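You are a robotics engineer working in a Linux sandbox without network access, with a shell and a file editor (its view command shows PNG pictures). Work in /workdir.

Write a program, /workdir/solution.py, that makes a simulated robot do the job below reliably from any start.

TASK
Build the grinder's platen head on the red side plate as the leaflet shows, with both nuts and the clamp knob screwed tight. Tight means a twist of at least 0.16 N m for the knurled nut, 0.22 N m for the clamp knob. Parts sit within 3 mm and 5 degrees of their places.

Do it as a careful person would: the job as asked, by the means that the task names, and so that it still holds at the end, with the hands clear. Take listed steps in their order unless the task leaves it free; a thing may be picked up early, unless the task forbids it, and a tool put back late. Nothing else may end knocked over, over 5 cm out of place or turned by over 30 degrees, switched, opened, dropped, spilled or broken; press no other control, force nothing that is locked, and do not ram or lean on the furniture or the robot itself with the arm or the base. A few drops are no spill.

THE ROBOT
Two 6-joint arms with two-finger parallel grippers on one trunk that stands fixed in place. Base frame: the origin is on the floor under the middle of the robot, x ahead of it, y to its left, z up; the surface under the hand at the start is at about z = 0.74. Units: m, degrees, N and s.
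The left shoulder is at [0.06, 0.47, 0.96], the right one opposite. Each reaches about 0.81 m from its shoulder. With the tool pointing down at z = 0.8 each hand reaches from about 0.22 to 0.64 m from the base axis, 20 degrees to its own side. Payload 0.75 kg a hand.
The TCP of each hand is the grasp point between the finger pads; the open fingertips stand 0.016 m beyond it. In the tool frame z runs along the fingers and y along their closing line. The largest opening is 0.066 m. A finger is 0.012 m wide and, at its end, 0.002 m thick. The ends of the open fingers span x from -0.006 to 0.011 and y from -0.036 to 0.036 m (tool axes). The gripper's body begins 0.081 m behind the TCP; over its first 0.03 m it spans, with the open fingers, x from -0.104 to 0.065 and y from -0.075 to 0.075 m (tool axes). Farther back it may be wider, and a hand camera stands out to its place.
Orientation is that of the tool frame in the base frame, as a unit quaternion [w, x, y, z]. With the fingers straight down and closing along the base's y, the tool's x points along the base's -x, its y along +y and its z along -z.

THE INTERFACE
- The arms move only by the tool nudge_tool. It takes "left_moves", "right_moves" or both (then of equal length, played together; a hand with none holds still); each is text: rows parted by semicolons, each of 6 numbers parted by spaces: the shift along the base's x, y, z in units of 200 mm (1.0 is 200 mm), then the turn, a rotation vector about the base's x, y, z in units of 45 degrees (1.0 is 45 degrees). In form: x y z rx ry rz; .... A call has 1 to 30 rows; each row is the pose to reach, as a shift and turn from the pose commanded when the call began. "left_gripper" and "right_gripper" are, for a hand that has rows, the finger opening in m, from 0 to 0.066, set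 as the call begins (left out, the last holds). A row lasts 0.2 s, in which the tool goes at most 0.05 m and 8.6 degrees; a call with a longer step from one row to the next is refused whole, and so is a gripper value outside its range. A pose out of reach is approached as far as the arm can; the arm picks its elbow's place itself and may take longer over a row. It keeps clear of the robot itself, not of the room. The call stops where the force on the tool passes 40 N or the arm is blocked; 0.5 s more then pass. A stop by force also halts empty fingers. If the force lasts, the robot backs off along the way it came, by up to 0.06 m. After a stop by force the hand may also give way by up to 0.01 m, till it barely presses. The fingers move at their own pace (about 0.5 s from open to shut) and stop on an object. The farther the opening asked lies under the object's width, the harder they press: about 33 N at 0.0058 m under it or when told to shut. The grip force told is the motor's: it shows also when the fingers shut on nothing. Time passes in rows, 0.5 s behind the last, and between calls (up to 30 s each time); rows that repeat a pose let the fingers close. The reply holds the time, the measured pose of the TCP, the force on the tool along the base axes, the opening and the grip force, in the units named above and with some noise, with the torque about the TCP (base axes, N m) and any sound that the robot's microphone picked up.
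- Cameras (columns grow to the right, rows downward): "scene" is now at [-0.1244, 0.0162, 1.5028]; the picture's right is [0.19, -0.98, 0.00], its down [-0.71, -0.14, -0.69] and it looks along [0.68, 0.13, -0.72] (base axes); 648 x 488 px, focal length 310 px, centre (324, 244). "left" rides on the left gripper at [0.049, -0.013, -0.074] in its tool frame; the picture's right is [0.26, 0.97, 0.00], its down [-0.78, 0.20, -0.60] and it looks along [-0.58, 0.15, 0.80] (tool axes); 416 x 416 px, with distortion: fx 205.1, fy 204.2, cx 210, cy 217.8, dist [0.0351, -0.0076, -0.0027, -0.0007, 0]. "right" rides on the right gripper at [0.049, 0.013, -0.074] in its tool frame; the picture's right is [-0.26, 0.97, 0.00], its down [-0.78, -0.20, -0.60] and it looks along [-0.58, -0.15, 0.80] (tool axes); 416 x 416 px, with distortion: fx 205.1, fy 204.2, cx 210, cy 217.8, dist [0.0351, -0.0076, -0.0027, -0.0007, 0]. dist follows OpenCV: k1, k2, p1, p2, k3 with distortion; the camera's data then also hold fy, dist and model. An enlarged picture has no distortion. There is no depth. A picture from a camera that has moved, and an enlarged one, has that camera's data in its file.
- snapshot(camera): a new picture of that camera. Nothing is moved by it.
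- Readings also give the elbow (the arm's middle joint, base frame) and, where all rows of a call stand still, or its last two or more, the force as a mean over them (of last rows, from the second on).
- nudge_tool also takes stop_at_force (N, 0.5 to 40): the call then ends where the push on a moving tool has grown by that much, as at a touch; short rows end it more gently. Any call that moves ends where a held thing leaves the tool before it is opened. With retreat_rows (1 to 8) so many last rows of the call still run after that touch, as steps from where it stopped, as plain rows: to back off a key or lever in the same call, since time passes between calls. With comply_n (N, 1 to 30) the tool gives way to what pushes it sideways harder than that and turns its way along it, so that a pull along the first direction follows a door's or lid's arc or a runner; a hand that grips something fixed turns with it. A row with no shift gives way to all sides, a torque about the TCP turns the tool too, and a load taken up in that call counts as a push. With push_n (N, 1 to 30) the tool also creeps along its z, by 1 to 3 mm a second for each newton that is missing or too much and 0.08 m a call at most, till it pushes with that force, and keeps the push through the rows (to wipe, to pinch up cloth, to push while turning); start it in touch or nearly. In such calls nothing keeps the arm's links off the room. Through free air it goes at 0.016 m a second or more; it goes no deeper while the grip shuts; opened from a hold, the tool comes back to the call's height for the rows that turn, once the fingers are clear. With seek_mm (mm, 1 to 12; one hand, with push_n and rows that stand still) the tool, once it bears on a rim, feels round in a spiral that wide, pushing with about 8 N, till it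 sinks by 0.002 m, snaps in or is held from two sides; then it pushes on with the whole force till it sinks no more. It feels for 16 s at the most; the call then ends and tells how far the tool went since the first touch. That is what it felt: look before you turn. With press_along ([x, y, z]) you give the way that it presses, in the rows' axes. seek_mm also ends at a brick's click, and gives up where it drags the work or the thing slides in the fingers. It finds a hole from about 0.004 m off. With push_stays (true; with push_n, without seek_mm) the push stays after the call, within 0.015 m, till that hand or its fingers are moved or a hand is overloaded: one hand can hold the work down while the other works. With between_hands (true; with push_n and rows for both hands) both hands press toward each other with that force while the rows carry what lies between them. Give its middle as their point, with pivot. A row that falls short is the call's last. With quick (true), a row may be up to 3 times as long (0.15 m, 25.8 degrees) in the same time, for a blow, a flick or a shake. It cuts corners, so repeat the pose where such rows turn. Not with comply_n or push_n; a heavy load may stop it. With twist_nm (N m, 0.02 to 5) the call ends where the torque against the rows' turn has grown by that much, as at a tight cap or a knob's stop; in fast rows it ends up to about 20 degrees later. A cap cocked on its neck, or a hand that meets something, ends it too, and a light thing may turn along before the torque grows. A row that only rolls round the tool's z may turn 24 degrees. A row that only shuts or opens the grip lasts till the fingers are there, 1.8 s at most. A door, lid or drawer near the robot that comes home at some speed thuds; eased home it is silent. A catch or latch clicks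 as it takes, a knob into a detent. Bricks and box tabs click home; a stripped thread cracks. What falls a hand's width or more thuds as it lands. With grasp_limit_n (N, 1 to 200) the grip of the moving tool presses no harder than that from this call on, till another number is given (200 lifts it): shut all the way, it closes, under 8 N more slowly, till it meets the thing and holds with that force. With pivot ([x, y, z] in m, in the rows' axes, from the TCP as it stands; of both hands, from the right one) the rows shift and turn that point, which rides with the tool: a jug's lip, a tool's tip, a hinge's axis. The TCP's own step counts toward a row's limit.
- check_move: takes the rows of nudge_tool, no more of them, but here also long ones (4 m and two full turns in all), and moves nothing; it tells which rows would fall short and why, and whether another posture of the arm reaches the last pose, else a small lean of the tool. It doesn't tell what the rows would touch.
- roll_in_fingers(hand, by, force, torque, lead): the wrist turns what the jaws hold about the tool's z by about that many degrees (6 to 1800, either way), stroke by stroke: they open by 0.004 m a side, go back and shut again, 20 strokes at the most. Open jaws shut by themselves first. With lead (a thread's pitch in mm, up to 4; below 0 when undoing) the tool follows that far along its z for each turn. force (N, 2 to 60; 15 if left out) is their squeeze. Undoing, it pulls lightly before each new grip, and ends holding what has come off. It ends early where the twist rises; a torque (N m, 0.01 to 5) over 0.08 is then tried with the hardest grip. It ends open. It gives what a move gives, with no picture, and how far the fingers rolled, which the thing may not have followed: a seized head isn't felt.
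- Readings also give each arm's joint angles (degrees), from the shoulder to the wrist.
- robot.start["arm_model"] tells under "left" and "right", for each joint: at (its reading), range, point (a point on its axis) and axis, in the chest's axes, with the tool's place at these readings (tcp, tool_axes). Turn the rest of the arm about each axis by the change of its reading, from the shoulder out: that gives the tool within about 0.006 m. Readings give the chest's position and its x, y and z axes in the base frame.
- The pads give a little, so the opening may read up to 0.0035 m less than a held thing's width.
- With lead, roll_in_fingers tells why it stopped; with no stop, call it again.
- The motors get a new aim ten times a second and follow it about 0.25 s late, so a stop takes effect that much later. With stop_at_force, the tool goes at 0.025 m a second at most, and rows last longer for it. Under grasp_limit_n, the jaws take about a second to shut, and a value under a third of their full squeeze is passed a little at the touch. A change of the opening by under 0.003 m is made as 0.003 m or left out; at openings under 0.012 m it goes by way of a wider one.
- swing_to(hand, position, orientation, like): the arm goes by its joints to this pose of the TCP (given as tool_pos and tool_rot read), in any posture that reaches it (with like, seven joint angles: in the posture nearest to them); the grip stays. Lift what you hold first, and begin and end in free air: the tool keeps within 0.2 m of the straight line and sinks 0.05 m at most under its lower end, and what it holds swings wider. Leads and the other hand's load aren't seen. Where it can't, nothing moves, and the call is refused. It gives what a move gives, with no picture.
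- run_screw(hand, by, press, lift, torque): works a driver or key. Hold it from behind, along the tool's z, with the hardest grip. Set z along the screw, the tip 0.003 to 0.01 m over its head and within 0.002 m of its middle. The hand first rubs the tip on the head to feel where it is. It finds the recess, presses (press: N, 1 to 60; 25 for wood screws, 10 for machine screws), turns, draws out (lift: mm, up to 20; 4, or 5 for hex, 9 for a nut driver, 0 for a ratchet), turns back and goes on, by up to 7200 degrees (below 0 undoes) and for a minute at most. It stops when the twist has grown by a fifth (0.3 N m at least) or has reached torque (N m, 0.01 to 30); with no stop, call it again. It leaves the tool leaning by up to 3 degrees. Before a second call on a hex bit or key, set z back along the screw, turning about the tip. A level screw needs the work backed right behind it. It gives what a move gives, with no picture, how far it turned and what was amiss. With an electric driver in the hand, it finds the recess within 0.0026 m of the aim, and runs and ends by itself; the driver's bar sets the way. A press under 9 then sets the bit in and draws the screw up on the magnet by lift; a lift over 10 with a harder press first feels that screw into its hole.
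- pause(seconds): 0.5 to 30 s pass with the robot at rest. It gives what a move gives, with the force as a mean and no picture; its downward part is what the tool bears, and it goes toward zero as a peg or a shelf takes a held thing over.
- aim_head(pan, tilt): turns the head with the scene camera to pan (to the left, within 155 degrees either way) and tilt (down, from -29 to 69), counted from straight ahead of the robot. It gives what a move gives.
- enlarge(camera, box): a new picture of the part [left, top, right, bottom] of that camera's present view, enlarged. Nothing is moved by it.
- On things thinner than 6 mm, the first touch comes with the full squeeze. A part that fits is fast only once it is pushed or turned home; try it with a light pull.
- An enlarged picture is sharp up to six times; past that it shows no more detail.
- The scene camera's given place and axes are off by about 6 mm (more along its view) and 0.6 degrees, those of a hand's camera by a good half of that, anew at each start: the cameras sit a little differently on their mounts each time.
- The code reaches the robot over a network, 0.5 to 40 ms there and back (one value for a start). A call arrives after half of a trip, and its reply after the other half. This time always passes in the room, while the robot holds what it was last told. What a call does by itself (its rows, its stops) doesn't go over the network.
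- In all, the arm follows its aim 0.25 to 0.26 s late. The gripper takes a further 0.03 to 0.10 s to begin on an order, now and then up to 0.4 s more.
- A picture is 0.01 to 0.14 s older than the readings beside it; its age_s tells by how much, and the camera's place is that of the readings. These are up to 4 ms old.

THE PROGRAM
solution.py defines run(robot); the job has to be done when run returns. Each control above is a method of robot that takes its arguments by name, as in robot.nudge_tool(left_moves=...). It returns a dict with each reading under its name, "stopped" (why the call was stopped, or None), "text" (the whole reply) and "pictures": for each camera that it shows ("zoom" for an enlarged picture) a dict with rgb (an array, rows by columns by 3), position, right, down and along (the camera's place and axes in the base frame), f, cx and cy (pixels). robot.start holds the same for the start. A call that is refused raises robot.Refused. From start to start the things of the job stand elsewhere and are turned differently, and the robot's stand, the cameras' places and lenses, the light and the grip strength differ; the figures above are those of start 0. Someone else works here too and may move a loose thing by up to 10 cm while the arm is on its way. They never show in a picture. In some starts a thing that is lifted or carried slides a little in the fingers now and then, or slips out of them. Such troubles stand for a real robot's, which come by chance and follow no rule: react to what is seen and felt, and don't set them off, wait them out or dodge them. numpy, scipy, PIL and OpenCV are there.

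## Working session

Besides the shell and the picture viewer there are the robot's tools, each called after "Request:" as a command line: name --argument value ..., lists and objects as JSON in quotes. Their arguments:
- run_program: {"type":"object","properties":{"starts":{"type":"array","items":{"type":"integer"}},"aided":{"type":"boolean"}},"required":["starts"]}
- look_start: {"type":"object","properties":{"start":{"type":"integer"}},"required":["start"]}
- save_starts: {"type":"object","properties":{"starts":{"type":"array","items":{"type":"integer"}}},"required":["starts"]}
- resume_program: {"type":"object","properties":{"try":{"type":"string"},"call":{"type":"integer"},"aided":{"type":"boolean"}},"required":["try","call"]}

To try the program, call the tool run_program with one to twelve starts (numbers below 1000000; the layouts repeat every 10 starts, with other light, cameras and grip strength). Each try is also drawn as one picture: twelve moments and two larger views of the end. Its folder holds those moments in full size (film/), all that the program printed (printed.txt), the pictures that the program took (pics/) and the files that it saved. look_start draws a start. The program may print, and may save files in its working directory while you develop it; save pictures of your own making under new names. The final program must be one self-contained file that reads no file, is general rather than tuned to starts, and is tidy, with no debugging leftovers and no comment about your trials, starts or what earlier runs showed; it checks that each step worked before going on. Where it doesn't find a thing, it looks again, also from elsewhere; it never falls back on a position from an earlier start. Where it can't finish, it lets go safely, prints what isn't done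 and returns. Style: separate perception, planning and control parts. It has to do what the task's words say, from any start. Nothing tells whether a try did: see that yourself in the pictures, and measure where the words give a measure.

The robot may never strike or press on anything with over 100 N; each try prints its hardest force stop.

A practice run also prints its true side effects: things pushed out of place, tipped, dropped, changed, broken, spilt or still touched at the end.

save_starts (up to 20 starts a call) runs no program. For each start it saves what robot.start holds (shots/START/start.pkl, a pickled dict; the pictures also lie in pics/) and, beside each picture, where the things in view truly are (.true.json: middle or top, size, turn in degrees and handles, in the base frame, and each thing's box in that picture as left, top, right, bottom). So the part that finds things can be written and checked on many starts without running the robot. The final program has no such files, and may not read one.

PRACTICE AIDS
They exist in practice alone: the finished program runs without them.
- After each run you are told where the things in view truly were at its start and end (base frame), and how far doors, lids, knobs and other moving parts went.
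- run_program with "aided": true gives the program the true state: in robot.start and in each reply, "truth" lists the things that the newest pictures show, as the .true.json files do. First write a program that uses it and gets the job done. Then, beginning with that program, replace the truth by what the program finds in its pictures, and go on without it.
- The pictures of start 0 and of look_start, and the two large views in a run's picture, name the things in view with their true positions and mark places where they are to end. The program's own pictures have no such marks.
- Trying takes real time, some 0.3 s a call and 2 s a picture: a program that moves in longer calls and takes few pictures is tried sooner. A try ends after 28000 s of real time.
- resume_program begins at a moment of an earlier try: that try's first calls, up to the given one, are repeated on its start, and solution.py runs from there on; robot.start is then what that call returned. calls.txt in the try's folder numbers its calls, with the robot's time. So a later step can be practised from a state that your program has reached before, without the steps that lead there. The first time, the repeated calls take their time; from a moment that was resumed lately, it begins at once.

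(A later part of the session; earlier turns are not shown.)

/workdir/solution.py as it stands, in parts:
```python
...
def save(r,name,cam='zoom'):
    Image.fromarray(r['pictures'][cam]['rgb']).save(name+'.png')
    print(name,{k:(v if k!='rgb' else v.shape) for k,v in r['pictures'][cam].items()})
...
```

View /workdir/runs/003_start0/film.png

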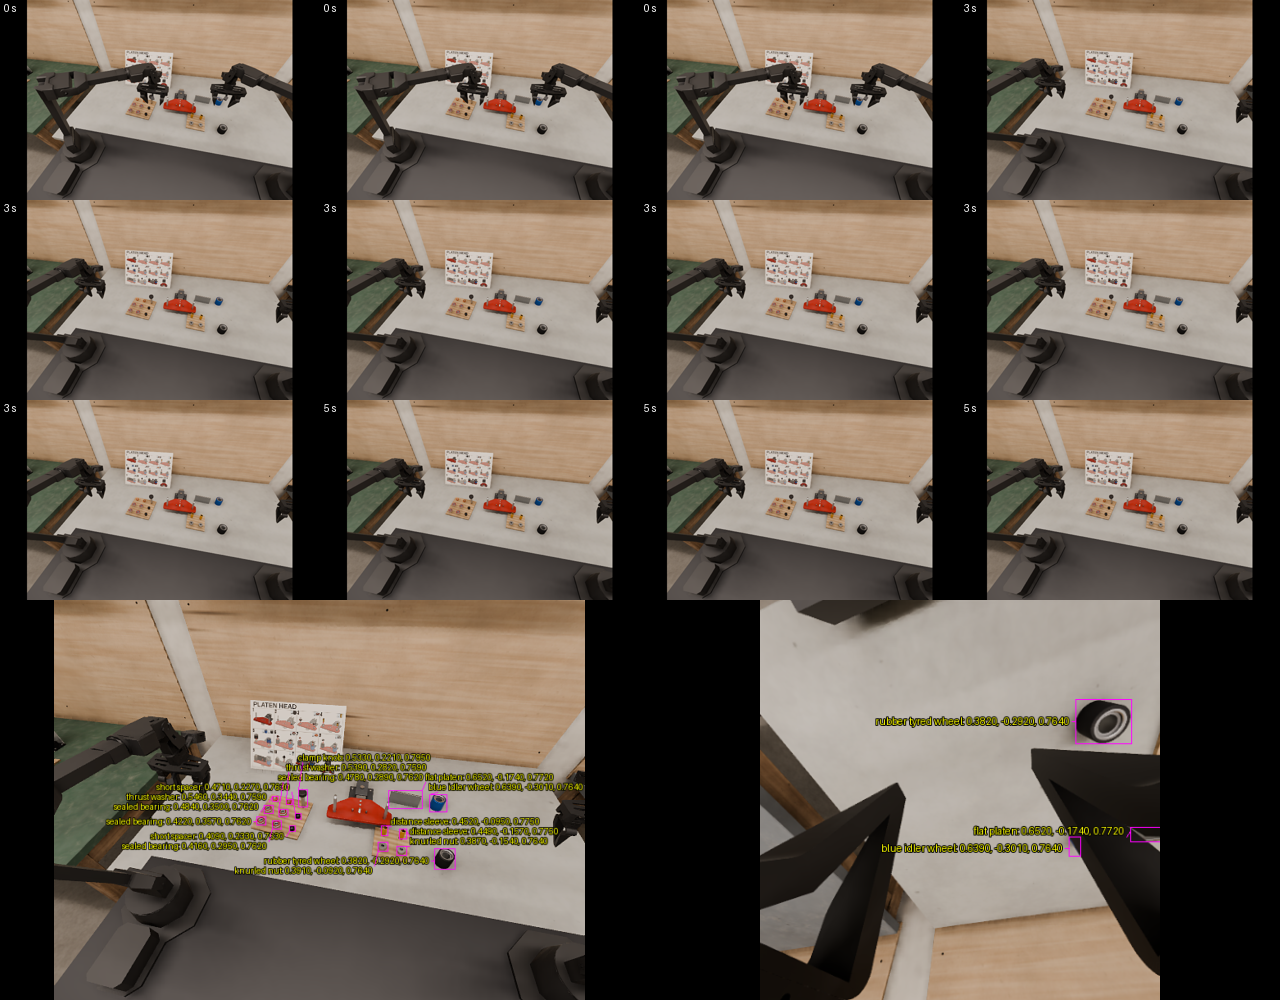

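View /workdir/runs/003_start0/leaf.png

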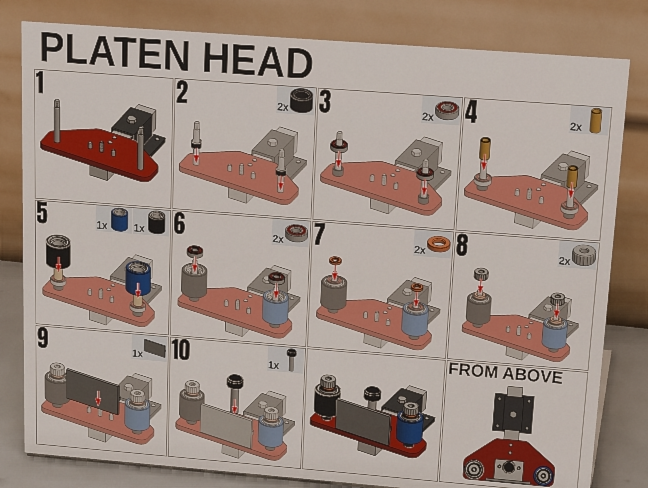

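View /workdir/runs/003_start0/plate.png

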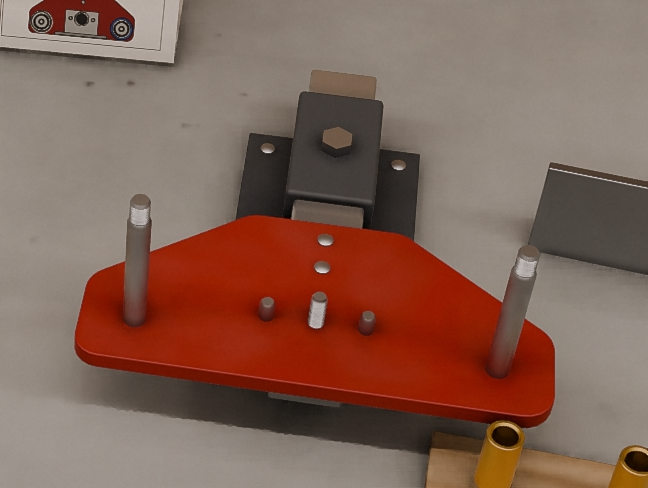

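View /workdir/runs/003_start0/trayL.png

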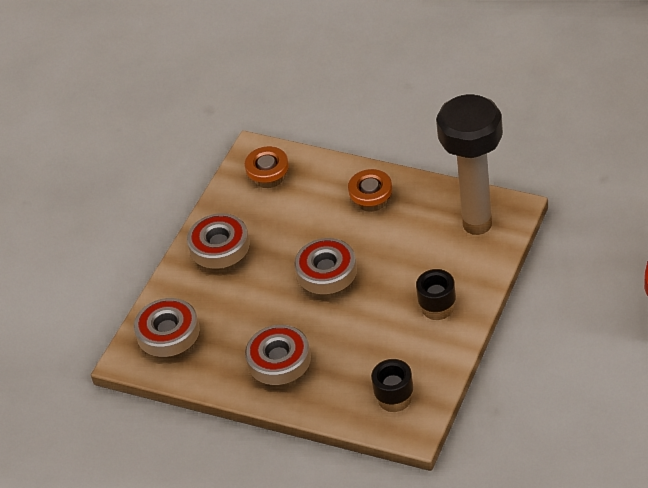

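View /workdir/runs/003_start0/trayR.png

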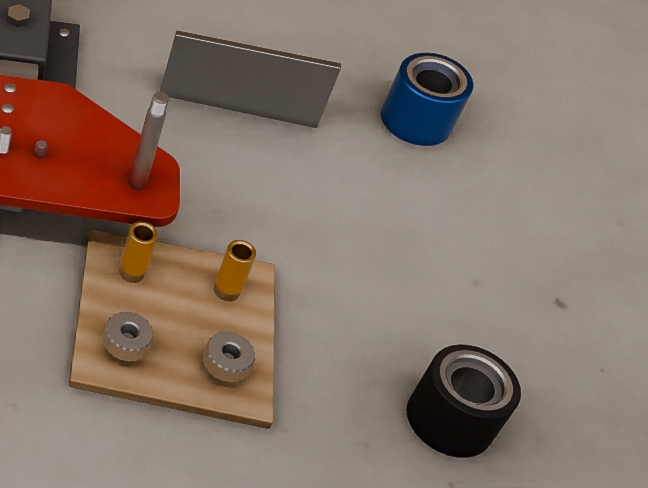

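```bash
cd /workdir && python3 -c "
from PIL import Image
W=Image.new('RGB',(1296,976))
for i in range(4): W.paste(Image.open('runs/003_start0/leaf%d.png'%i),((i%2)*648,(i//2)*488))
W.save('/tmp/a.png')
"
for i in 0 1 2 3 4 5 6 7 8 9; do python3 - <<EOF
import json,pickle
d=json.load(open('shots/$i/pics/000_scene.true.json'))
s=pickle.load(open('shots/$i/start.pkl','rb'))
print('start $i',s['left_tool_pos'],s['right_tool_pos'],s['head pan, tilt'],s['chest position'],s['pictures']['scene']['position'],s['pictures']['scene']['f'])
for t in sorted(d['things'],key=lambda t:t['name']): print('   ',t['name'],t['centre'],t['size'],t['yaw'],t['foot_top_z'])
EOF
done
```

```text
start 0 [0.3205, 0.151, 1.0125] [0.3647, -0.2032, 1.0129] [11.1, 46.4] [-0.0, 0.0, 0.96] [-0.1244  0.0162  1.5028] 310.3
    blue idler wheel [0.639, -0.301, 0.764] [0.051, 0.051, 0.048] -71.0 [0.74, 0.788]
    clamp knob [0.533, 0.221, 0.795] [0.034, 0.034, 0.077] -96.0 [0.757, 0.834]
    distance sleeve [0.452, -0.095, 0.775] [0.018, 0.018, 0.036] -93.0 [0.757, 0.793]
    distance sleeve [0.449, -0.157, 0.775] [0.018, 0.018, 0.036] -93.0 [0.757, 0.793]
    flat platen [0.652, -0.174, 0.772] [0.116, 0.057, 0.064] -96.0 [0.74, 0.804]
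    knurled nut [0.391, -0.092, 0.764] [0.03, 0.03, 0.014] -93.0 [0.757, 0.771]
    knurled nut [0.387, -0.154, 0.764] [0.03, 0.03, 0.014] -93.0 [0.757, 0.771]
    rubber tyred wheel [0.382, -0.292, 0.764] [0.051, 0.051, 0.048] -77.0 [0.74, 0.788]
    sealed bearing [0.422, 0.357, 0.762] [0.032, 0.032, 0.01] -96.0 [0.757, 0.767]
    sealed bearing [0.484, 0.35, 0.762] [0.032, 0.032, 0.01] -96.0 [0.757, 0.767]
    sealed bearing [0.416, 0.295, 0.762] [0.032, 0.032, 0.01] -96.0 [0.757, 0.767]
    sealed bearing [0.478, 0.289, 0.762] [0.032, 0.032, 0.01] -96.0 [0.757, 0.767]
    short spacer [0.409, 0.233, 0.763] [0.02, 0.02, 0.012] -96.0 [0.757, 0.769]
    short spacer [0.471, 0.227, 0.763] [0.02, 0.02, 0.012] -96.0 [0.757, 0.769]
    thrust washer [0.546, 0.344, 0.759] [0.024, 0.024, 0.005] -96.0 [0.757, 0.762]
    thrust washer [0.539, 0.282, 0.759] [0.024, 0.024, 0.005] -96.0 [0.757, 0.762]
start 1 [0.3343, 0.1131, 1.0122] [0.3509, -0.2266, 1.041] [-11.7, 51.9] [-0.0002, 0.0, 0.96] [-0.1298 -0.0159  1.495 ] 278.1
    blue idler wheel [0.606, -0.333, 0.764] [0.051, 0.051, 0.048] -127.0 [0.74, 0.788]
    clamp knob [0.484, 0.154, 0.795] [0.034, 0.034, 0.077] -67.0 [0.757, 0.834]
    distance sleeve [0.518, -0.158, 0.775] [0.018, 0.018, 0.036] -110.0 [0.757, 0.793]
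    distance sleeve [0.497, -0.216, 0.775] [0.018, 0.018, 0.036] -110.0 [0.757, 0.793]
    flat platen [0.657, -0.168, 0.772] [0.116, 0.057, 0.064] -86.0 [0.74, 0.804]
    knurled nut [0.46, -0.136, 0.764] [0.03, 0.03, 0.014] -110.0 [0.757, 0.771]
    knurled nut [0.439, -0.195, 0.764] [0.03, 0.03, 0.014] -110.0 [0.757, 0.771]
    rubber tyred wheel [0.498, -0.313, 0.764] [0.051, 0.051, 0.048] -117.0 [0.74, 0.788]
    sealed bearing [0.32, 0.218, 0.762] [0.032, 0.032, 0.01] -67.0 [0.757, 0.767]
    sealed bearing [0.377, 0.243, 0.762] [0.032, 0.032, 0.01] -67.0 [0.757, 0.767]
    sealed bearing [0.345, 0.161, 0.762] [0.032, 0.032, 0.01] -67.0 [0.757, 0.767]
    sealed bearing [0.402, 0.186, 0.762] [0.032, 0.032, 0.01] -67.0 [0.757, 0.767]
    short spacer [0.37, 0.104, 0.763] [0.02, 0.02, 0.012] -67.0 [0.757, 0.769]
    short spacer [0.427, 0.129, 0.763] [0.02, 0.02, 0.012] -67.0 [0.757, 0.769]
    thrust washer [0.434, 0.267, 0.759] [0.024, 0.024, 0.005] -67.0 [0.757, 0.762]
    thrust washer [0.459, 0.21, 0.759] [0.024, 0.024, 0.005] -67.0 [0.757, 0.762]
start 2 [0.3479, 0.691, 1.0592] [0.3868, -0.2509, 1.041] [-12.4, 40.3] [-0.0, 0.0001, 0.9598] [-0.1198 -0.0192  1.5121] 253.4
    blue idler wheel [0.611, -0.374, 0.764] [0.051, 0.051, 0.048] -60.0 [0.74, 0.788]
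    clamp knob [0.606, 0.167, 0.795] [0.034, 0.034, 0.077] -98.0 [0.757, 0.834]
    distance sleeve [0.438, -0.114, 0.775] [0.018, 0.018, 0.036] -58.0 [0.757, 0.793]
    distance sleeve [0.471, -0.167, 0.775] [0.018, 0.018, 0.036] -58.0 [0.757, 0.793]
    flat platen [0.616, -0.199, 0.772] [0.116, 0.057, 0.064] -87.0 [0.74, 0.804]
    knurled nut [0.385, -0.147, 0.764] [0.03, 0.03, 0.014] -58.0 [0.757, 0.771]
    knurled nut [0.418, -0.2, 0.764] [0.03, 0.03, 0.014] -58.0 [0.757, 0.771]
    rubber tyred wheel [0.499, -0.318, 0.764] [0.051, 0.051, 0.048] -96.0 [0.74, 0.788]
    sealed bearing [0.499, 0.306, 0.762] [0.032, 0.032, 0.01] -98.0 [0.757, 0.767]
    sealed bearing [0.561, 0.298, 0.762] [0.032, 0.032, 0.01] -98.0 [0.757, 0.767]
    sealed bearing [0.491, 0.245, 0.762] [0.032, 0.032, 0.01] -98.0 [0.757, 0.767]
    sealed bearing [0.553, 0.237, 0.762] [0.032, 0.032, 0.01] -98.0 [0.757, 0.767]
    short spacer [0.483, 0.184, 0.763] [0.02, 0.02, 0.012] -98.0 [0.757, 0.769]
    sleeve board [0.428, -0.157, 0.754] [0.124, 0.124, 0.029] -58.0 [0.74, 0.769]
start 3 [0.3201, 0.1504, 1.0648] [0.3421, -0.0821, 1.0114] [2.5, 50.0] [0.0001, 0.0, 0.96] [-0.1263  0.0036  1.4976] 334.8
    blue idler wheel [0.658, -0.241, 0.764] [0.051, 0.051, 0.048] -77.0 [0.74, 0.788]
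    clamp knob [0.538, 0.281, 0.795] [0.034, 0.034, 0.077] -126.0 [0.757, 0.834]
    distance sleeve [0.532, -0.072, 0.775] [0.018, 0.018, 0.036] -118.0 [0.757, 0.793]
    distance sleeve [0.504, -0.127, 0.775] [0.018, 0.018, 0.036] -118.0 [0.757, 0.793]
    flat platen [0.628, -0.129, 0.772] [0.116, 0.057, 0.064] -97.0 [0.74, 0.804]
    knurled nut [0.478, -0.044, 0.764] [0.03, 0.03, 0.014] -118.0 [0.757, 0.771]
    knurled nut [0.449, -0.098, 0.764] [0.03, 0.03, 0.014] -118.0 [0.757, 0.771]
    rubber tyred wheel [0.414, -0.253, 0.764] [0.051, 0.051, 0.048] -57.0 [0.74, 0.788]
    sealed bearing [0.51, 0.454, 0.762] [0.032, 0.032, 0.01] -126.0 [0.757, 0.767]
    sealed bearing [0.56, 0.417, 0.762] [0.032, 0.032, 0.01] -126.0 [0.757, 0.767]
    sealed bearing [0.474, 0.404, 0.762] [0.032, 0.032, 0.01] -126.0 [0.757, 0.767]
    sealed bearing [0.524, 0.367, 0.762] [0.032, 0.032, 0.01] -126.0 [0.757, 0.767]
    short spacer [0.437, 0.353, 0.763] [0.02, 0.02, 0.012] -126.0 [0.757, 0.769]
    short spacer [0.487, 0.317, 0.763] [0.02, 0.02, 0.012] -126.0 [0.757, 0.769]
    thrust washer [0.61, 0.381, 0.759] [0.024, 0.024, 0.005] -126.0 [0.757, 0.762]
    thrust washer [0.574, 0.331, 0.759] [0.024, 0.024, 0.005] -126.0 [0.757, 0.762]
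start 4 [0.3505, 0.2276, 1.0364] [0.2801, -0.0701, 1.0501] [9.4, 42.0] [0.0001, 0.0001, 0.96] [-0.1202  0.0144  1.5094] 293.1
    blue idler wheel [0.575, -0.178, 0.764] [0.051, 0.051, 0.048] -100.0 [0.74, 0.788]
    clamp knob [0.482, 0.293, 0.795] [0.034, 0.034, 0.077] -119.0 [0.757, 0.834]
    distance sleeve [0.476, -0.078, 0.775] [0.018, 0.018, 0.036] -107.0 [0.757, 0.793]
    distance sleeve [0.458, -0.137, 0.775] [0.018, 0.018, 0.036] -107.0 [0.757, 0.793]
    flat platen [0.679, -0.15, 0.772] [0.116, 0.057, 0.064] -111.0 [0.74, 0.804]
    knurled nut [0.417, -0.059, 0.764] [0.03, 0.03, 0.014] -107.0 [0.757, 0.771]
    knurled nut [0.399, -0.119, 0.764] [0.03, 0.03, 0.014] -107.0 [0.757, 0.771]
    rubber tyred wheel [0.613, -0.274, 0.764] [0.051, 0.051, 0.048] -116.0 [0.74, 0.788]
    sealed bearing [0.434, 0.462, 0.762] [0.032, 0.032, 0.01] -119.0 [0.757, 0.767]
    sealed bearing [0.488, 0.432, 0.762] [0.032, 0.032, 0.01] -119.0 [0.757, 0.767]
    sealed bearing [0.404, 0.408, 0.762] [0.032, 0.032, 0.01] -119.0 [0.757, 0.767]
    sealed bearing [0.458, 0.378, 0.762] [0.032, 0.032, 0.01] -119.0 [0.757, 0.767]
    short spacer [0.374, 0.353, 0.763] [0.02, 0.02, 0.012] -119.0 [0.757, 0.769]
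    short spacer [0.428, 0.323, 0.763] [0.02, 0.02, 0.012] -119.0 [0.757, 0.769]
    thrust washer [0.542, 0.402, 0.759] [0.024, 0.024, 0.005] -119.0 [0.757, 0.762]
    thrust washer [0.512, 0.348, 0.759] [0.024, 0.024, 0.005] -119.0 [0.757, 0.762]
start 5 [0.3374, 0.1049, 1.0123] [0.3218, -0.1452, 1.0126] [-1.3, 50.4] [-0.0002, 0.0001, 0.96] [-0.1267 -0.0018  1.497 ] 334.7
    blue idler wheel [0.562, -0.344, 0.764] [0.051, 0.051, 0.048] -59.0 [0.74, 0.788]
    clamp knob [0.592, 0.254, 0.795] [0.034, 0.034, 0.077] -73.0 [0.757, 0.834]
    distance sleeve [0.576, -0.195, 0.775] [0.018, 0.018, 0.036] -120.0 [0.757, 0.793]
    distance sleeve [0.545, -0.248, 0.775] [0.018, 0.018, 0.036] -120.0 [0.757, 0.793]
    flat platen [0.706, -0.24, 0.772] [0.116, 0.057, 0.064] -79.0 [0.74, 0.804]
    knurled nut [0.522, -0.164, 0.764] [0.03, 0.03, 0.014] -120.0 [0.757, 0.771]
    knurled nut [0.491, -0.217, 0.764] [0.03, 0.03, 0.014] -120.0 [0.757, 0.771]
    rubber tyred wheel [0.342, -0.33, 0.764] [0.051, 0.051, 0.048] -124.0 [0.74, 0.788]
    sealed bearing [0.437, 0.336, 0.762] [0.032, 0.032, 0.01] -73.0 [0.757, 0.767]
    sealed bearing [0.496, 0.354, 0.762] [0.032, 0.032, 0.01] -73.0 [0.757, 0.767]
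    sealed bearing [0.455, 0.277, 0.762] [0.032, 0.032, 0.01] -73.0 [0.757, 0.767]
    sealed bearing [0.514, 0.295, 0.762] [0.032, 0.032, 0.01] -73.0 [0.757, 0.767]
    short spacer [0.473, 0.218, 0.763] [0.02, 0.02, 0.012] -73.0 [0.757, 0.769]
    short spacer [0.533, 0.236, 0.763] [0.02, 0.02, 0.012] -73.0 [0.757, 0.769]
    thrust washer [0.556, 0.373, 0.759] [0.024, 0.024, 0.005] -73.0 [0.757, 0.762]
    thrust washer [0.574, 0.313, 0.759] [0.024, 0.024, 0.005] -73.0 [0.757, 0.762]
start 6 [0.3699, 0.1939, 1.0129] [0.2787, -0.0751, 1.0477] [3.9, 56.1] [-0.0, 0.0, 0.9601] [-0.1331  0.005   1.4894] 284.9
    blue idler wheel [0.626, -0.263, 0.764] [0.051, 0.051, 0.048] -109.0 [0.74, 0.788]
    clamp knob [0.569, 0.288, 0.795] [0.034, 0.034, 0.077] -118.0 [0.757, 0.834]
    distance sleeve [0.47, -0.067, 0.775] [0.018, 0.018, 0.036] -105.0 [0.757, 0.793]
    distance sleeve [0.454, -0.127, 0.775] [0.018, 0.018, 0.036] -105.0 [0.757, 0.793]
    flat platen [0.613, -0.08, 0.772] [0.116, 0.057, 0.064] -87.0 [0.74, 0.804]
    knurled nut [0.41, -0.051, 0.764] [0.03, 0.03, 0.014] -105.0 [0.757, 0.771]
    knurled nut [0.394, -0.111, 0.764] [0.03, 0.03, 0.014] -105.0 [0.757, 0.771]
    rubber tyred wheel [0.518, -0.302, 0.764] [0.051, 0.051, 0.048] -92.0 [0.74, 0.788]
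    sealed bearing [0.516, 0.456, 0.762] [0.032, 0.032, 0.01] -118.0 [0.757, 0.767]
    sealed bearing [0.571, 0.427, 0.762] [0.032, 0.032, 0.01] -118.0 [0.757, 0.767]
    sealed bearing [0.488, 0.401, 0.762] [0.032, 0.032, 0.01] -118.0 [0.757, 0.767]
    sealed bearing [0.543, 0.372, 0.762] [0.032, 0.032, 0.01] -118.0 [0.757, 0.767]
    short spacer [0.459, 0.346, 0.763] [0.02, 0.02, 0.012] -118.0 [0.757, 0.769]
    short spacer [0.514, 0.317, 0.763] [0.02, 0.02, 0.012] -118.0 [0.757, 0.769]
    thrust washer [0.626, 0.398, 0.759] [0.024, 0.024, 0.005] -118.0 [0.757, 0.762]
    thrust washer [0.598, 0.343, 0.759] [0.024, 0.024, 0.005] -118.0 [0.757, 0.762]
start 7 [0.314, 0.164, 1.0362] [0.3366, -0.1041, 1.012] [-0.1, 50.5] [0.0, 0.0, 0.9601] [-1.2670e-01 -1.0000e-04  1.4969e+00] 311.0
    blue idler wheel [0.567, -0.211, 0.764] [0.051, 0.051, 0.048] -101.0 [0.74, 0.788]
    clamp knob [0.518, 0.315, 0.795] [0.034, 0.034, 0.077] -74.0 [0.757, 0.834]
    distance sleeve [0.494, -0.029, 0.775] [0.018, 0.018, 0.036] -71.0 [0.757, 0.793]
    distance sleeve [0.515, -0.088, 0.775] [0.018, 0.018, 0.036] -71.0 [0.757, 0.793]
    flat platen [0.637, -0.076, 0.772] [0.116, 0.057, 0.064] -103.0 [0.74, 0.804]
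    knurled nut [0.436, -0.05, 0.764] [0.03, 0.03, 0.014] -71.0 [0.757, 0.771]
    knurled nut [0.456, -0.108, 0.764] [0.03, 0.03, 0.014] -71.0 [0.757, 0.771]
    rubber tyred wheel [0.476, -0.215, 0.764] [0.051, 0.051, 0.048] -102.0 [0.74, 0.788]
    sealed bearing [0.365, 0.4, 0.762] [0.032, 0.032, 0.01] -74.0 [0.757, 0.767]
    sealed bearing [0.424, 0.417, 0.762] [0.032, 0.032, 0.01] -74.0 [0.757, 0.767]
    sealed bearing [0.382, 0.34, 0.762] [0.032, 0.032, 0.01] -74.0 [0.757, 0.767]
    sealed bearing [0.441, 0.357, 0.762] [0.032, 0.032, 0.01] -74.0 [0.757, 0.767]
    short spacer [0.399, 0.28, 0.763] [0.02, 0.02, 0.012] -74.0 [0.757, 0.769]
    short spacer [0.459, 0.298, 0.763] [0.02, 0.02, 0.012] -74.0 [0.757, 0.769]
    thrust washer [0.484, 0.434, 0.759] [0.024, 0.024, 0.005] -74.0 [0.757, 0.762]
    thrust washer [0.501, 0.375, 0.759] [0.024, 0.024, 0.005] -74.0 [0.757, 0.762]
start 8 [0.3212, 0.1492, 1.0495] [0.3416, -0.0846, 1.0114] [12.5, 49.2] [0.0, 0.0, 0.9599] [-0.1274  0.0177  1.4988] 323.1
    blue idler wheel [0.638, -0.213, 0.764] [0.051, 0.051, 0.048] -89.0 [0.74, 0.788]
    clamp knob [0.589, 0.274, 0.795] [0.034, 0.034, 0.077] -81.0 [0.757, 0.834]
    distance sleeve [0.469, -0.053, 0.775] [0.018, 0.018, 0.036] -79.0 [0.757, 0.793]
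    distance sleeve [0.481, -0.113, 0.775] [0.018, 0.018, 0.036] -79.0 [0.757, 0.793]
    flat platen [0.628, -0.078, 0.772] [0.116, 0.057, 0.064] -99.0 [0.74, 0.804]
    knurled nut [0.408, -0.064, 0.764] [0.03, 0.03, 0.014] -79.0 [0.757, 0.771]
    knurled nut [0.42, -0.125, 0.764] [0.03, 0.03, 0.014] -79.0 [0.757, 0.771]
    rubber tyred wheel [0.491, -0.253, 0.764] [0.051, 0.051, 0.048] -79.0 [0.74, 0.788]
    sealed bearing [0.447, 0.377, 0.762] [0.032, 0.032, 0.01] -81.0 [0.757, 0.767]
    sealed bearing [0.508, 0.387, 0.762] [0.032, 0.032, 0.01] -81.0 [0.757, 0.767]
    sealed bearing [0.457, 0.316, 0.762] [0.032, 0.032, 0.01] -81.0 [0.757, 0.767]
    sealed bearing [0.518, 0.326, 0.762] [0.032, 0.032, 0.01] -81.0 [0.757, 0.767]
    short spacer [0.466, 0.255, 0.763] [0.02, 0.02, 0.012] -81.0 [0.757, 0.769]
    short spacer [0.528, 0.265, 0.763] [0.02, 0.02, 0.012] -81.0 [0.757, 0.769]
    thrust washer [0.569, 0.397, 0.759] [0.024, 0.024, 0.005] -81.0 [0.757, 0.762]
    thrust washer [0.579, 0.336, 0.759] [0.024, 0.024, 0.005] -81.0 [0.757, 0.762]
start 9 [0.262, 0.1242, 1.0688] [0.2651, -0.1139, 1.0771] [10.1, 39.2] [0.0001, 0.0, 0.96] [-0.1183  0.0158  1.5137] 300.6
    blue idler wheel [0.656, -0.266, 0.764] [0.051, 0.051, 0.048] -92.0 [0.74, 0.788]
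    clamp knob [0.607, 0.279, 0.795] [0.034, 0.034, 0.077] -88.0 [0.757, 0.834]
    distance sleeve [0.49, -0.103, 0.775] [0.018, 0.018, 0.036] -120.0 [0.757, 0.793]
    distance sleeve [0.459, -0.156, 0.775] [0.018, 0.018, 0.036] -120.0 [0.757, 0.793]
    flat platen [0.643, -0.093, 0.772] [0.116, 0.057, 0.064] -113.0 [0.74, 0.804]
    knurled nut [0.437, -0.071, 0.764] [0.03, 0.03, 0.014] -120.0 [0.757, 0.771]
    knurled nut [0.405, -0.125, 0.764] [0.03, 0.03, 0.014] -120.0 [0.757, 0.771]
    rubber tyred wheel [0.489, -0.298, 0.764] [0.051, 0.051, 0.048] -96.0 [0.74, 0.788]
    sealed bearing [0.478, 0.398, 0.762] [0.032, 0.032, 0.01] -88.0 [0.757, 0.767]
    sealed bearing [0.54, 0.4, 0.762] [0.032, 0.032, 0.01] -88.0 [0.757, 0.767]
    sealed bearing [0.481, 0.336, 0.762] [0.032, 0.032, 0.01] -88.0 [0.757, 0.767]
    sealed bearing [0.542, 0.338, 0.762] [0.032, 0.032, 0.01] -88.0 [0.757, 0.767]
    short spacer [0.483, 0.274, 0.763] [0.02, 0.02, 0.012] -88.0 [0.757, 0.769]
    short spacer [0.545, 0.276, 0.763] [0.02, 0.02, 0.012] -88.0 [0.757, 0.769]
    thrust washer [0.602, 0.403, 0.759] [0.024, 0.024, 0.005] -88.0 [0.757, 0.762]
    thrust washer [0.604, 0.341, 0.759] [0.024, 0.024, 0.005] -88.0 [0.757, 0.762]
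```

View /tmp/a.png

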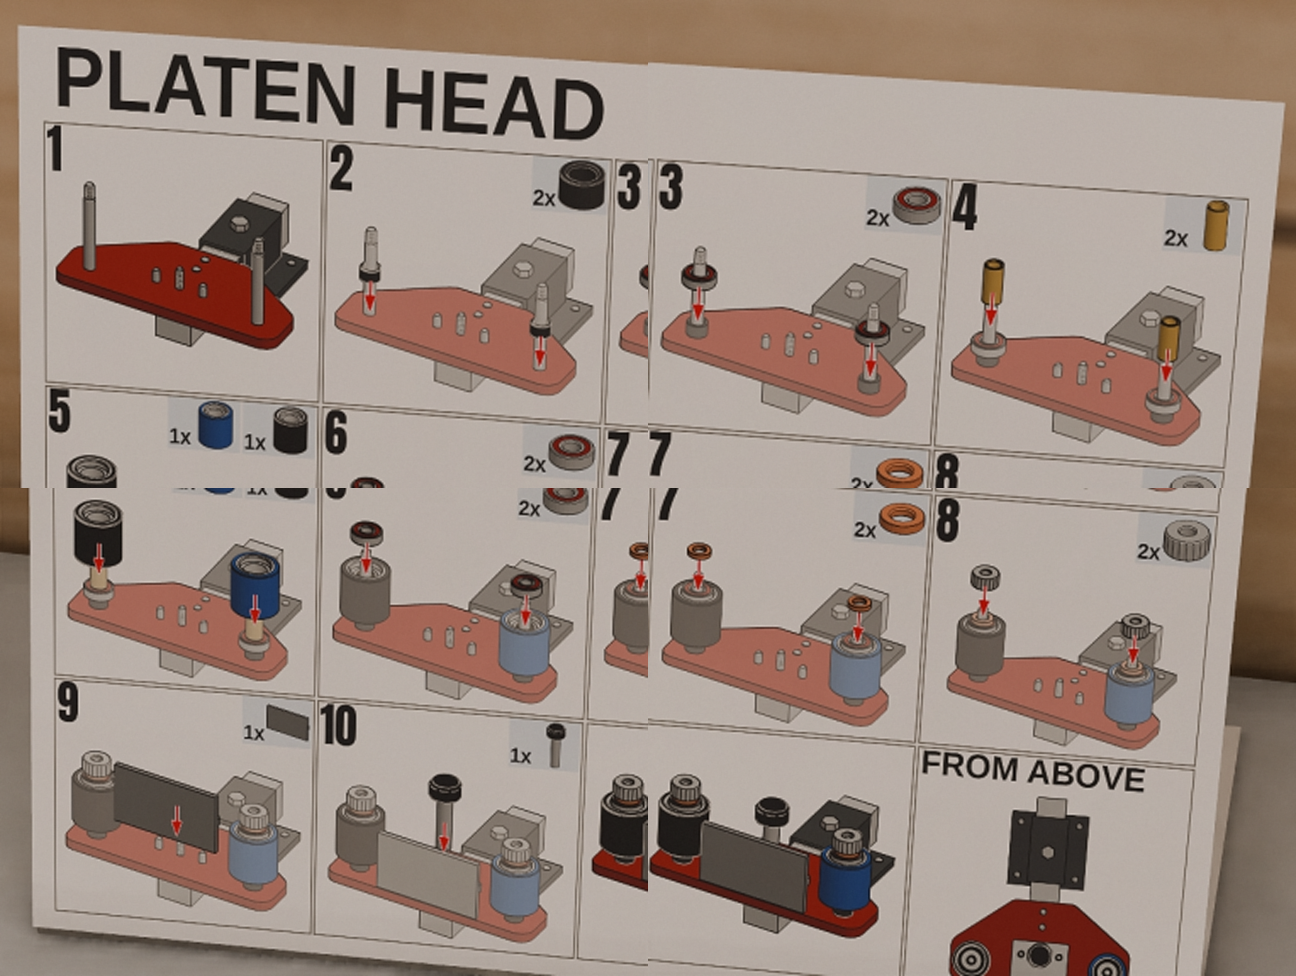

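```bash
cd /workdir && cat > solution.py <<'EOF'
import numpy as np, time, cv2, pickle
from PIL import Image
def rows(d,n):
    return '; '.join(' '.join('%.4f'%(x*(i+1)/n) for x in d) for i in range(n))
def proj(p,X):
    d=np.array(X)-p['position']
    return np.array([p['cx']+p['f']*d@p['right']/(d@p['along']),p['cy']+p['f']*d@p['down']/(d@p['along'])])
def zoom(robot,p,c,z):
    w,h=648/z/2,488/z/2
    c=np.clip(c,[w,h],[648-w,488-h])
    return robot.enlarge(camera='scene',box=[float(c[0]-w),float(c[1]-h),float(c[0]+w),float(c[1]+h)])
def run(robot):
    s=robot.start
    dl=(np.array([0.25,0.55,1.05])-s['left_tool_pos'])/0.2
    dr=(np.array([0.25,-0.55,1.05])-s['right_tool_pos'])/0.2
    r=robot.nudge_tool(left_moves=rows(list(dl)+[0,0,0],12),right_moves=rows(list(dr)+[0,0,0],12))
    robot.aim_head(pan=0,tilt=46)
    r=robot.snapshot(camera='scene'); p=r['pictures']['scene']
    print(len(r['truth']) , r['truth'] if not isinstance(r['truth'],dict) else r['truth'].keys())
    im=p['rgb'].astype(float)
    m=((im[...,0]>2.2*im[...,1])&(im[...,0]>60)).astype(np.uint8)
    n,l,st,ce=cv2.connectedComponentsWithStats(m)
    k=1+np.argmax(st[1:,4])
    zoom(robot,p,ce[k]+[0,-8],6)
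    zoom(robot,p,proj(p,[0.78,0.25,0.86]),2.5)
    zoom(robot,p,proj(p,[0.5,0.3,0.76]),3.5)
    zoom(robot,p,proj(p,[0.5,-0.2,0.76]),3.5)
EOF
```

```text
(no output)
```

Request:
run_program --starts '[0,1,2,3,4,5,6,7,8,9]' --aided true

```text
start 0: the program ran to its end; ended at 4 s after 7 calls; force stops 0; side effects: none; picture: runs/004_start0/film.png
truly, at the start (base frame, m): short spacer middle [0.409, 0.233, 0.763], turned -96.0 degrees; sealed bearing middle [0.422, 0.357, 0.762], turned -96.0 degrees; distance sleeve middle [0.452, -0.095, 0.775], turned -93.0 degrees; rubber tyred wheel middle [0.382, -0.292, 0.764], turned -77.0 degrees; sealed bearing middle [0.484, 0.35, 0.762], turned -96.0 degrees; thrust washer middle [0.546, 0.344, 0.759], turned -96.0 degrees; short spacer middle [0.471, 0.227, 0.763], turned -96.0 degrees; sealed bearing middle [0.416, 0.295, 0.762], turned -96.0 degrees; distance sleeve middle [0.449, -0.157, 0.775], turned -93.0 degrees; blue idler wheel middle [0.639, -0.301, 0.764], turned -71.0 degrees; sealed bearing middle [0.478, 0.289, 0.762], turned -96.0 degrees; thrust washer middle [0.539, 0.282, 0.759], turned -96.0 degrees; flat platen middle [0.652, -0.174, 0.772], turned -96.0 degrees; knurled nut middle [0.391, -0.092, 0.764], turned -93.0 degrees; knurled nut middle [0.387, -0.154, 0.764], turned -93.0 degrees; clamp knob middle [0.533, 0.221, 0.795], turned -96.0 degrees
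truly, at the end (base frame, m): short spacer middle [0.409, 0.233, 0.763], turned -96.0 degrees; sealed bearing middle [0.422, 0.357, 0.762], turned -96.0 degrees; distance sleeve middle [0.452, -0.095, 0.775], turned -93.0 degrees; rubber tyred wheel middle [0.382, -0.292, 0.764], turned -77.0 degrees; sealed bearing middle [0.484, 0.35, 0.762], turned -96.0 degrees; thrust washer middle [0.546, 0.344, 0.759], turned -96.0 degrees; short spacer middle [0.471, 0.227, 0.763], turned -96.0 degrees; sealed bearing middle [0.416, 0.295, 0.762], turned -96.0 degrees; distance sleeve middle [0.449, -0.157, 0.775], turned -93.0 degrees; blue idler wheel middle [0.639, -0.301, 0.764], turned -71.0 degrees; sealed bearing middle [0.478, 0.289, 0.762], turned -96.0 degrees; thrust washer middle [0.539, 0.282, 0.759], turned -96.0 degrees; flat platen middle [0.652, -0.174, 0.772], turned -96.0 degrees; knurled nut middle [0.391, -0.092, 0.764], turned -93.0 degrees; knurled nut middle [0.387, -0.154, 0.764], turned -93.0 degrees; clamp knob middle [0.533, 0.221, 0.795], turned -96.0 degrees
16 [{'name': 'short spacer', 'centre': [0.409, 0.233, 0.763], 'size': [0.02, 0.02, 0.012], 'yaw': -96.0, 'tilt': 0, 'foot_top_z': [0.757, 0.769]}, {'name': 'sealed bearing', 'centre': [0.422, 0.357, 0.762], 'size': [0.032, 0.032, 0.01], 'yaw': -96.0, 'tilt': 0, 'foot_top_z': [0.757, 0.767]}, {'name': 'distance sleeve', 'centre': [0.452, -0.095, 0.775], 'size': [0.018, 0.018, 0.036], 'yaw': -93.0, 'tilt': 0, 'foot_top_z': [0.757, 0.793]}, {'name': 'rubber tyred wheel', 'centre': [0.382, -0.292, 0.764], 'size': [0.051, 0.051, 0.048], 'yaw': -77.0, 'tilt': 0, 'foot_top_z': [0.74, 0.788]}, {'name': 'sealed bearing', 'centre': [0.484, 0.35, 0.762], 'size': [0.032, 0.032, 0.01], 'yaw': -96.0, 'tilt':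 0, 'foot_top_z': [0.757, 0.767]}, {'name': 'thrust washer', 'centre': [0.546, 0.344, 0.759], 'size': [0.024, 0.024, 0.005], 'yaw': -96.0, 'tilt': 0, 'foot_top_z': [0.757, 0.762]}, {'name': 'short spacer', 'centre': [0.471, 0.227, 0.763], 'size': [0.02, 0.02, 0.012], 'yaw': -96.0, 'tilt': 0, 'foot_top_z': [0.757, 0.769]}, {'name': 'sealed bearing', 'centre': [0.416, 0.295, 0.762], 'size': [0.032, 0.032, 0.01], 'yaw': -96.0, 'tilt': 0, 'foot_top_z': [0.757, 0.767]}, {'name': 'distance sleeve', 'centre': [0.449, -0.157, 0.775], 'size': [0.018, 0.018, 0.036], 'yaw': -93.0, 'tilt': 0, 'foot_top_z': [0.757, 0.793]}, {'name': 'blue idler wheel', 'centre': [0.639, -0.301, 0.764], 'size': [0.051, 0.051, 0.048], 'yaw': -71.0, 'tilt': 0, 'foot_top_z': [0.74, 0.788]}, {'name': 'sealed bearing', 'centre': [0.478, 0.289, 0.762], 'size': [0.032, 0.032, 0.01], 'yaw': -96.0, 'tilt': 0, 'foot_top_z': [0.757, 0.767]}, {'name': 'thrust washer', 'centre': [0.539, 0.282, 0.759], 'size': [0.024, 0.024, 0.005], 'yaw': -96.0, 'tilt': 0, 'foot_top_z': [0.757, 0.762]}, {'name': 'flat platen', 'centre': [0.652, -0.174, 0.772], 'size': [0.116, 0.057, 0.064], 'yaw': -96.0, 'tilt': 0, 'foot_top_z': [0.74, 0.804]}, {'name': 'knurled nut', 'centre': [0.391, -0.092, 0.764], 'size': [0.03, 0.03, 0.014], 'yaw': -93.0, 'tilt': 0, 'foot_top_z': [0.757, 0.771]}, {'name': 'knurled nut', 'centre': [0.387, -0.154, 0.764], 'size': [0.03, 0.03, 0.014], 'yaw': -93.0, 'tilt': 0, 'foot_top_z': [0.757, 0.771]}, {'name': 'clamp knob', 'centre': [0.533, 0.221, 0.795], 'size': [0.034, 0.034, 0.077], 'yaw': -96.0, 'tilt': 0, 'foot_top_z': [0.757, 0.834]}]

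start 1: the program ran to its end; ended at 4 s after 7 calls; force stops 0; side effects: none; picture: runs/004_start1/film.png
truly, at the start (base frame, m): short spacer middle [0.37, 0.104, 0.763], turned -67.0 degrees; sealed bearing middle [0.32, 0.218, 0.762], turned -67.0 degrees; distance sleeve middle [0.518, -0.158, 0.775], turned -110.0 degrees; rubber tyred wheel middle [0.498, -0.313, 0.764], turned -117.0 degrees; sealed bearing middle [0.377, 0.243, 0.762], turned -67.0 degrees; thrust washer middle [0.434, 0.267, 0.759], turned -67.0 degrees; short spacer middle [0.427, 0.129, 0.763], turned -67.0 degrees; sealed bearing middle [0.345, 0.161, 0.762], turned -67.0 degrees; distance sleeve middle [0.497, -0.216, 0.775], turned -110.0 degrees; blue idler wheel middle [0.606, -0.333, 0.764], turned -127.0 degrees; sealed bearing middle [0.402, 0.186, 0.762], turned -67.0 degrees; thrust washer middle [0.459, 0.21, 0.759], turned -67.0 degrees; flat platen middle [0.657, -0.168, 0.772], turned -86.0 degrees; knurled nut middle [0.46, -0.136, 0.764], turned -110.0 degrees; knurled nut middle [0.439, -0.195, 0.764], turned -110.0 degrees; clamp knob middle [0.484, 0.154, 0.795], turned -67.0 degrees
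truly, at the end (base frame, m): short spacer middle [0.37, 0.104, 0.763], turned -67.0 degrees; sealed bearing middle [0.32, 0.218, 0.762], turned -67.0 degrees; distance sleeve middle [0.518, -0.158, 0.775], turned -110.0 degrees; rubber tyred wheel middle [0.498, -0.313, 0.764], turned -117.0 degrees; sealed bearing middle [0.377, 0.243, 0.762], turned -67.0 degrees; thrust washer middle [0.434, 0.267, 0.759], turned -67.0 degrees; short spacer middle [0.427, 0.129, 0.763], turned -67.0 degrees; sealed bearing middle [0.345, 0.161, 0.762], turned -67.0 degrees; distance sleeve middle [0.497, -0.216, 0.775], turned -110.0 degrees; blue idler wheel middle [0.606, -0.333, 0.764], turned -127.0 degrees; sealed bearing middle [0.402, 0.186, 0.762], turned -67.0 degrees; thrust washer middle [0.459, 0.21, 0.759], turned -67.0 degrees; flat platen middle [0.657, -0.168, 0.772], turned -86.0 degrees; knurled nut middle [0.46, -0.136, 0.764], turned -110.0 degrees; knurled nut middle [0.439, -0.195, 0.764], turned -110.0 degrees; clamp knob middle [0.484, 0.154, 0.795], turned -67.0 degrees
16 [{'name': 'short spacer', 'centre': [0.37, 0.104, 0.763], 'size': [0.02, 0.02, 0.012], 'yaw': -67.0, 'tilt': 0, 'foot_top_z': [0.757, 0.769]}, {'name': 'sealed bearing', 'centre': [0.32, 0.218, 0.762], 'size': [0.032, 0.032, 0.01], 'yaw': -67.0, 'tilt': 0, 'foot_top_z': [0.757, 0.767]}, {'name': 'distance sleeve', 'centre': [0.518, -0.158, 0.775], 'size': [0.018, 0.018, 0.036], 'yaw': -110.0, 'tilt': 0, 'foot_top_z': [0.757, 0.793]}, {'name': 'rubber tyred wheel', 'centre': [0.498, -0.313, 0.764], 'size': [0.051, 0.051, 0.048], 'yaw': -117.0, 'tilt': 0, 'foot_top_z': [0.74, 0.788]}, {'name': 'sealed bearing', 'centre': [0.377, 0.243, 0.762], 'size': [0.032, 0.032, 0.01], 'yaw': -67.0,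 'tilt': 0, 'foot_top_z': [0.757, 0.767]}, {'name': 'thrust washer', 'centre': [0.434, 0.267, 0.759], 'size': [0.024, 0.024, 0.005], 'yaw': -67.0, 'tilt': 0, 'foot_top_z': [0.757, 0.762]}, {'name': 'short spacer', 'centre': [0.427, 0.129, 0.763], 'size': [0.02, 0.02, 0.012], 'yaw': -67.0, 'tilt': 0, 'foot_top_z': [0.757, 0.769]}, {'name': 'sealed bearing', 'centre': [0.345, 0.161, 0.762], 'size': [0.032, 0.032, 0.01], 'yaw': -67.0, 'tilt': 0, 'foot_top_z': [0.757, 0.767]}, {'name': 'distance sleeve', 'centre': [0.497, -0.216, 0.775], 'size': [0.018, 0.018, 0.036], 'yaw': -110.0, 'tilt': 0, 'foot_top_z': [0.757, 0.793]}, {'name': 'blue idler wheel', 'centre': [0.606, -0.333, 0.764], 'size': [0.051, 0.051, 0.048], 'yaw': -127.0, 'tilt': 0, 'foot_top_z': [0.74, 0.788]}, {'name': 'sealed bearing', 'centre': [0.402, 0.186, 0.762], 'size': [0.032, 0.032, 0.01], 'yaw': -67.0, 'tilt': 0, 'foot_top_z': [0.757, 0.767]}, {'name': 'thrust washer', 'centre': [0.459, 0.21, 0.759], 'size': [0.024, 0.024, 0.005], 'yaw': -67.0, 'tilt': 0, 'foot_top_z': [0.757, 0.762]}, {'name': 'flat platen', 'centre': [0.657, -0.168, 0.772], 'size': [0.116, 0.057, 0.064], 'yaw': -86.0, 'tilt': 0, 'foot_top_z': [0.74, 0.804]}, {'name': 'knurled nut', 'centre': [0.46, -0.136, 0.764], 'size': [0.03, 0.03, 0.014], 'yaw': -110.0, 'tilt': 0, 'foot_top_z': [0.757, 0.771]}, {'name': 'knurled nut', 'centre': [0.439, -0.195, 0.764], 'size': [0.03, 0.03, 0.014], 'yaw': -110.0, 'tilt': 0, 'foot_top_z': [0.757, 0.771]}, {'name': 'clamp knob', 'centre': [0.484, 0.154, 0.795], 'size': [0.034, 0.034, 0.077], 'yaw': -67.0, 'tilt': 0, 'foot_top_z': [0.757, 0.834]}]

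start 2: the program ran to its end; ended at 4 s after 7 calls; force stops 0; side effects: none; picture: runs/004_start2/film.png
truly, at the start (base frame, m): short spacer middle [0.483, 0.184, 0.763], turned -98.0 degrees; sealed bearing middle [0.499, 0.306, 0.762], turned -98.0 degrees; distance sleeve middle [0.438, -0.114, 0.775], turned -58.0 degrees; rubber tyred wheel middle [0.499, -0.318, 0.764], turned -96.0 degrees; sealed bearing middle [0.561, 0.298, 0.762], turned -98.0 degrees; sealed bearing middle [0.491, 0.245, 0.762], turned -98.0 degrees; distance sleeve middle [0.471, -0.167, 0.775], turned -58.0 degrees; blue idler wheel middle [0.611, -0.374, 0.764], turned -60.0 degrees; sealed bearing middle [0.553, 0.237, 0.762], turned -98.0 degrees; flat platen middle [0.616, -0.199, 0.772], turned -87.0 degrees; knurled nut middle [0.385, -0.147, 0.764], turned -58.0 degrees; knurled nut middle [0.418, -0.2, 0.764], turned -58.0 degrees; clamp knob middle [0.606, 0.167, 0.795], turned -98.0 degrees; sleeve board middle [0.428, -0.157, 0.754], turned -58.0 degrees
truly, at the end (base frame, m): sealed bearing middle [0.499, 0.306, 0.762], turned -98.0 degrees; distance sleeve middle [0.438, -0.114, 0.775], turned -58.0 degrees; rubber tyred wheel middle [0.499, -0.318, 0.764], turned -96.0 degrees; sealed bearing middle [0.561, 0.298, 0.762], turned -98.0 degrees; sealed bearing middle [0.491, 0.245, 0.762], turned -98.0 degrees; distance sleeve middle [0.471, -0.167, 0.775], turned -58.0 degrees; blue idler wheel middle [0.611, -0.374, 0.764], turned -60.0 degrees; sealed bearing middle [0.553, 0.237, 0.762], turned -98.0 degrees; flat platen middle [0.616, -0.199, 0.772], turned -87.0 degrees; knurled nut middle [0.385, -0.147, 0.764], turned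 -58.0 degrees; knurled nut middle [0.418, -0.2, 0.764], turned -58.0 degrees; clamp knob middle [0.606, 0.167, 0.795], turned -98.0 degrees
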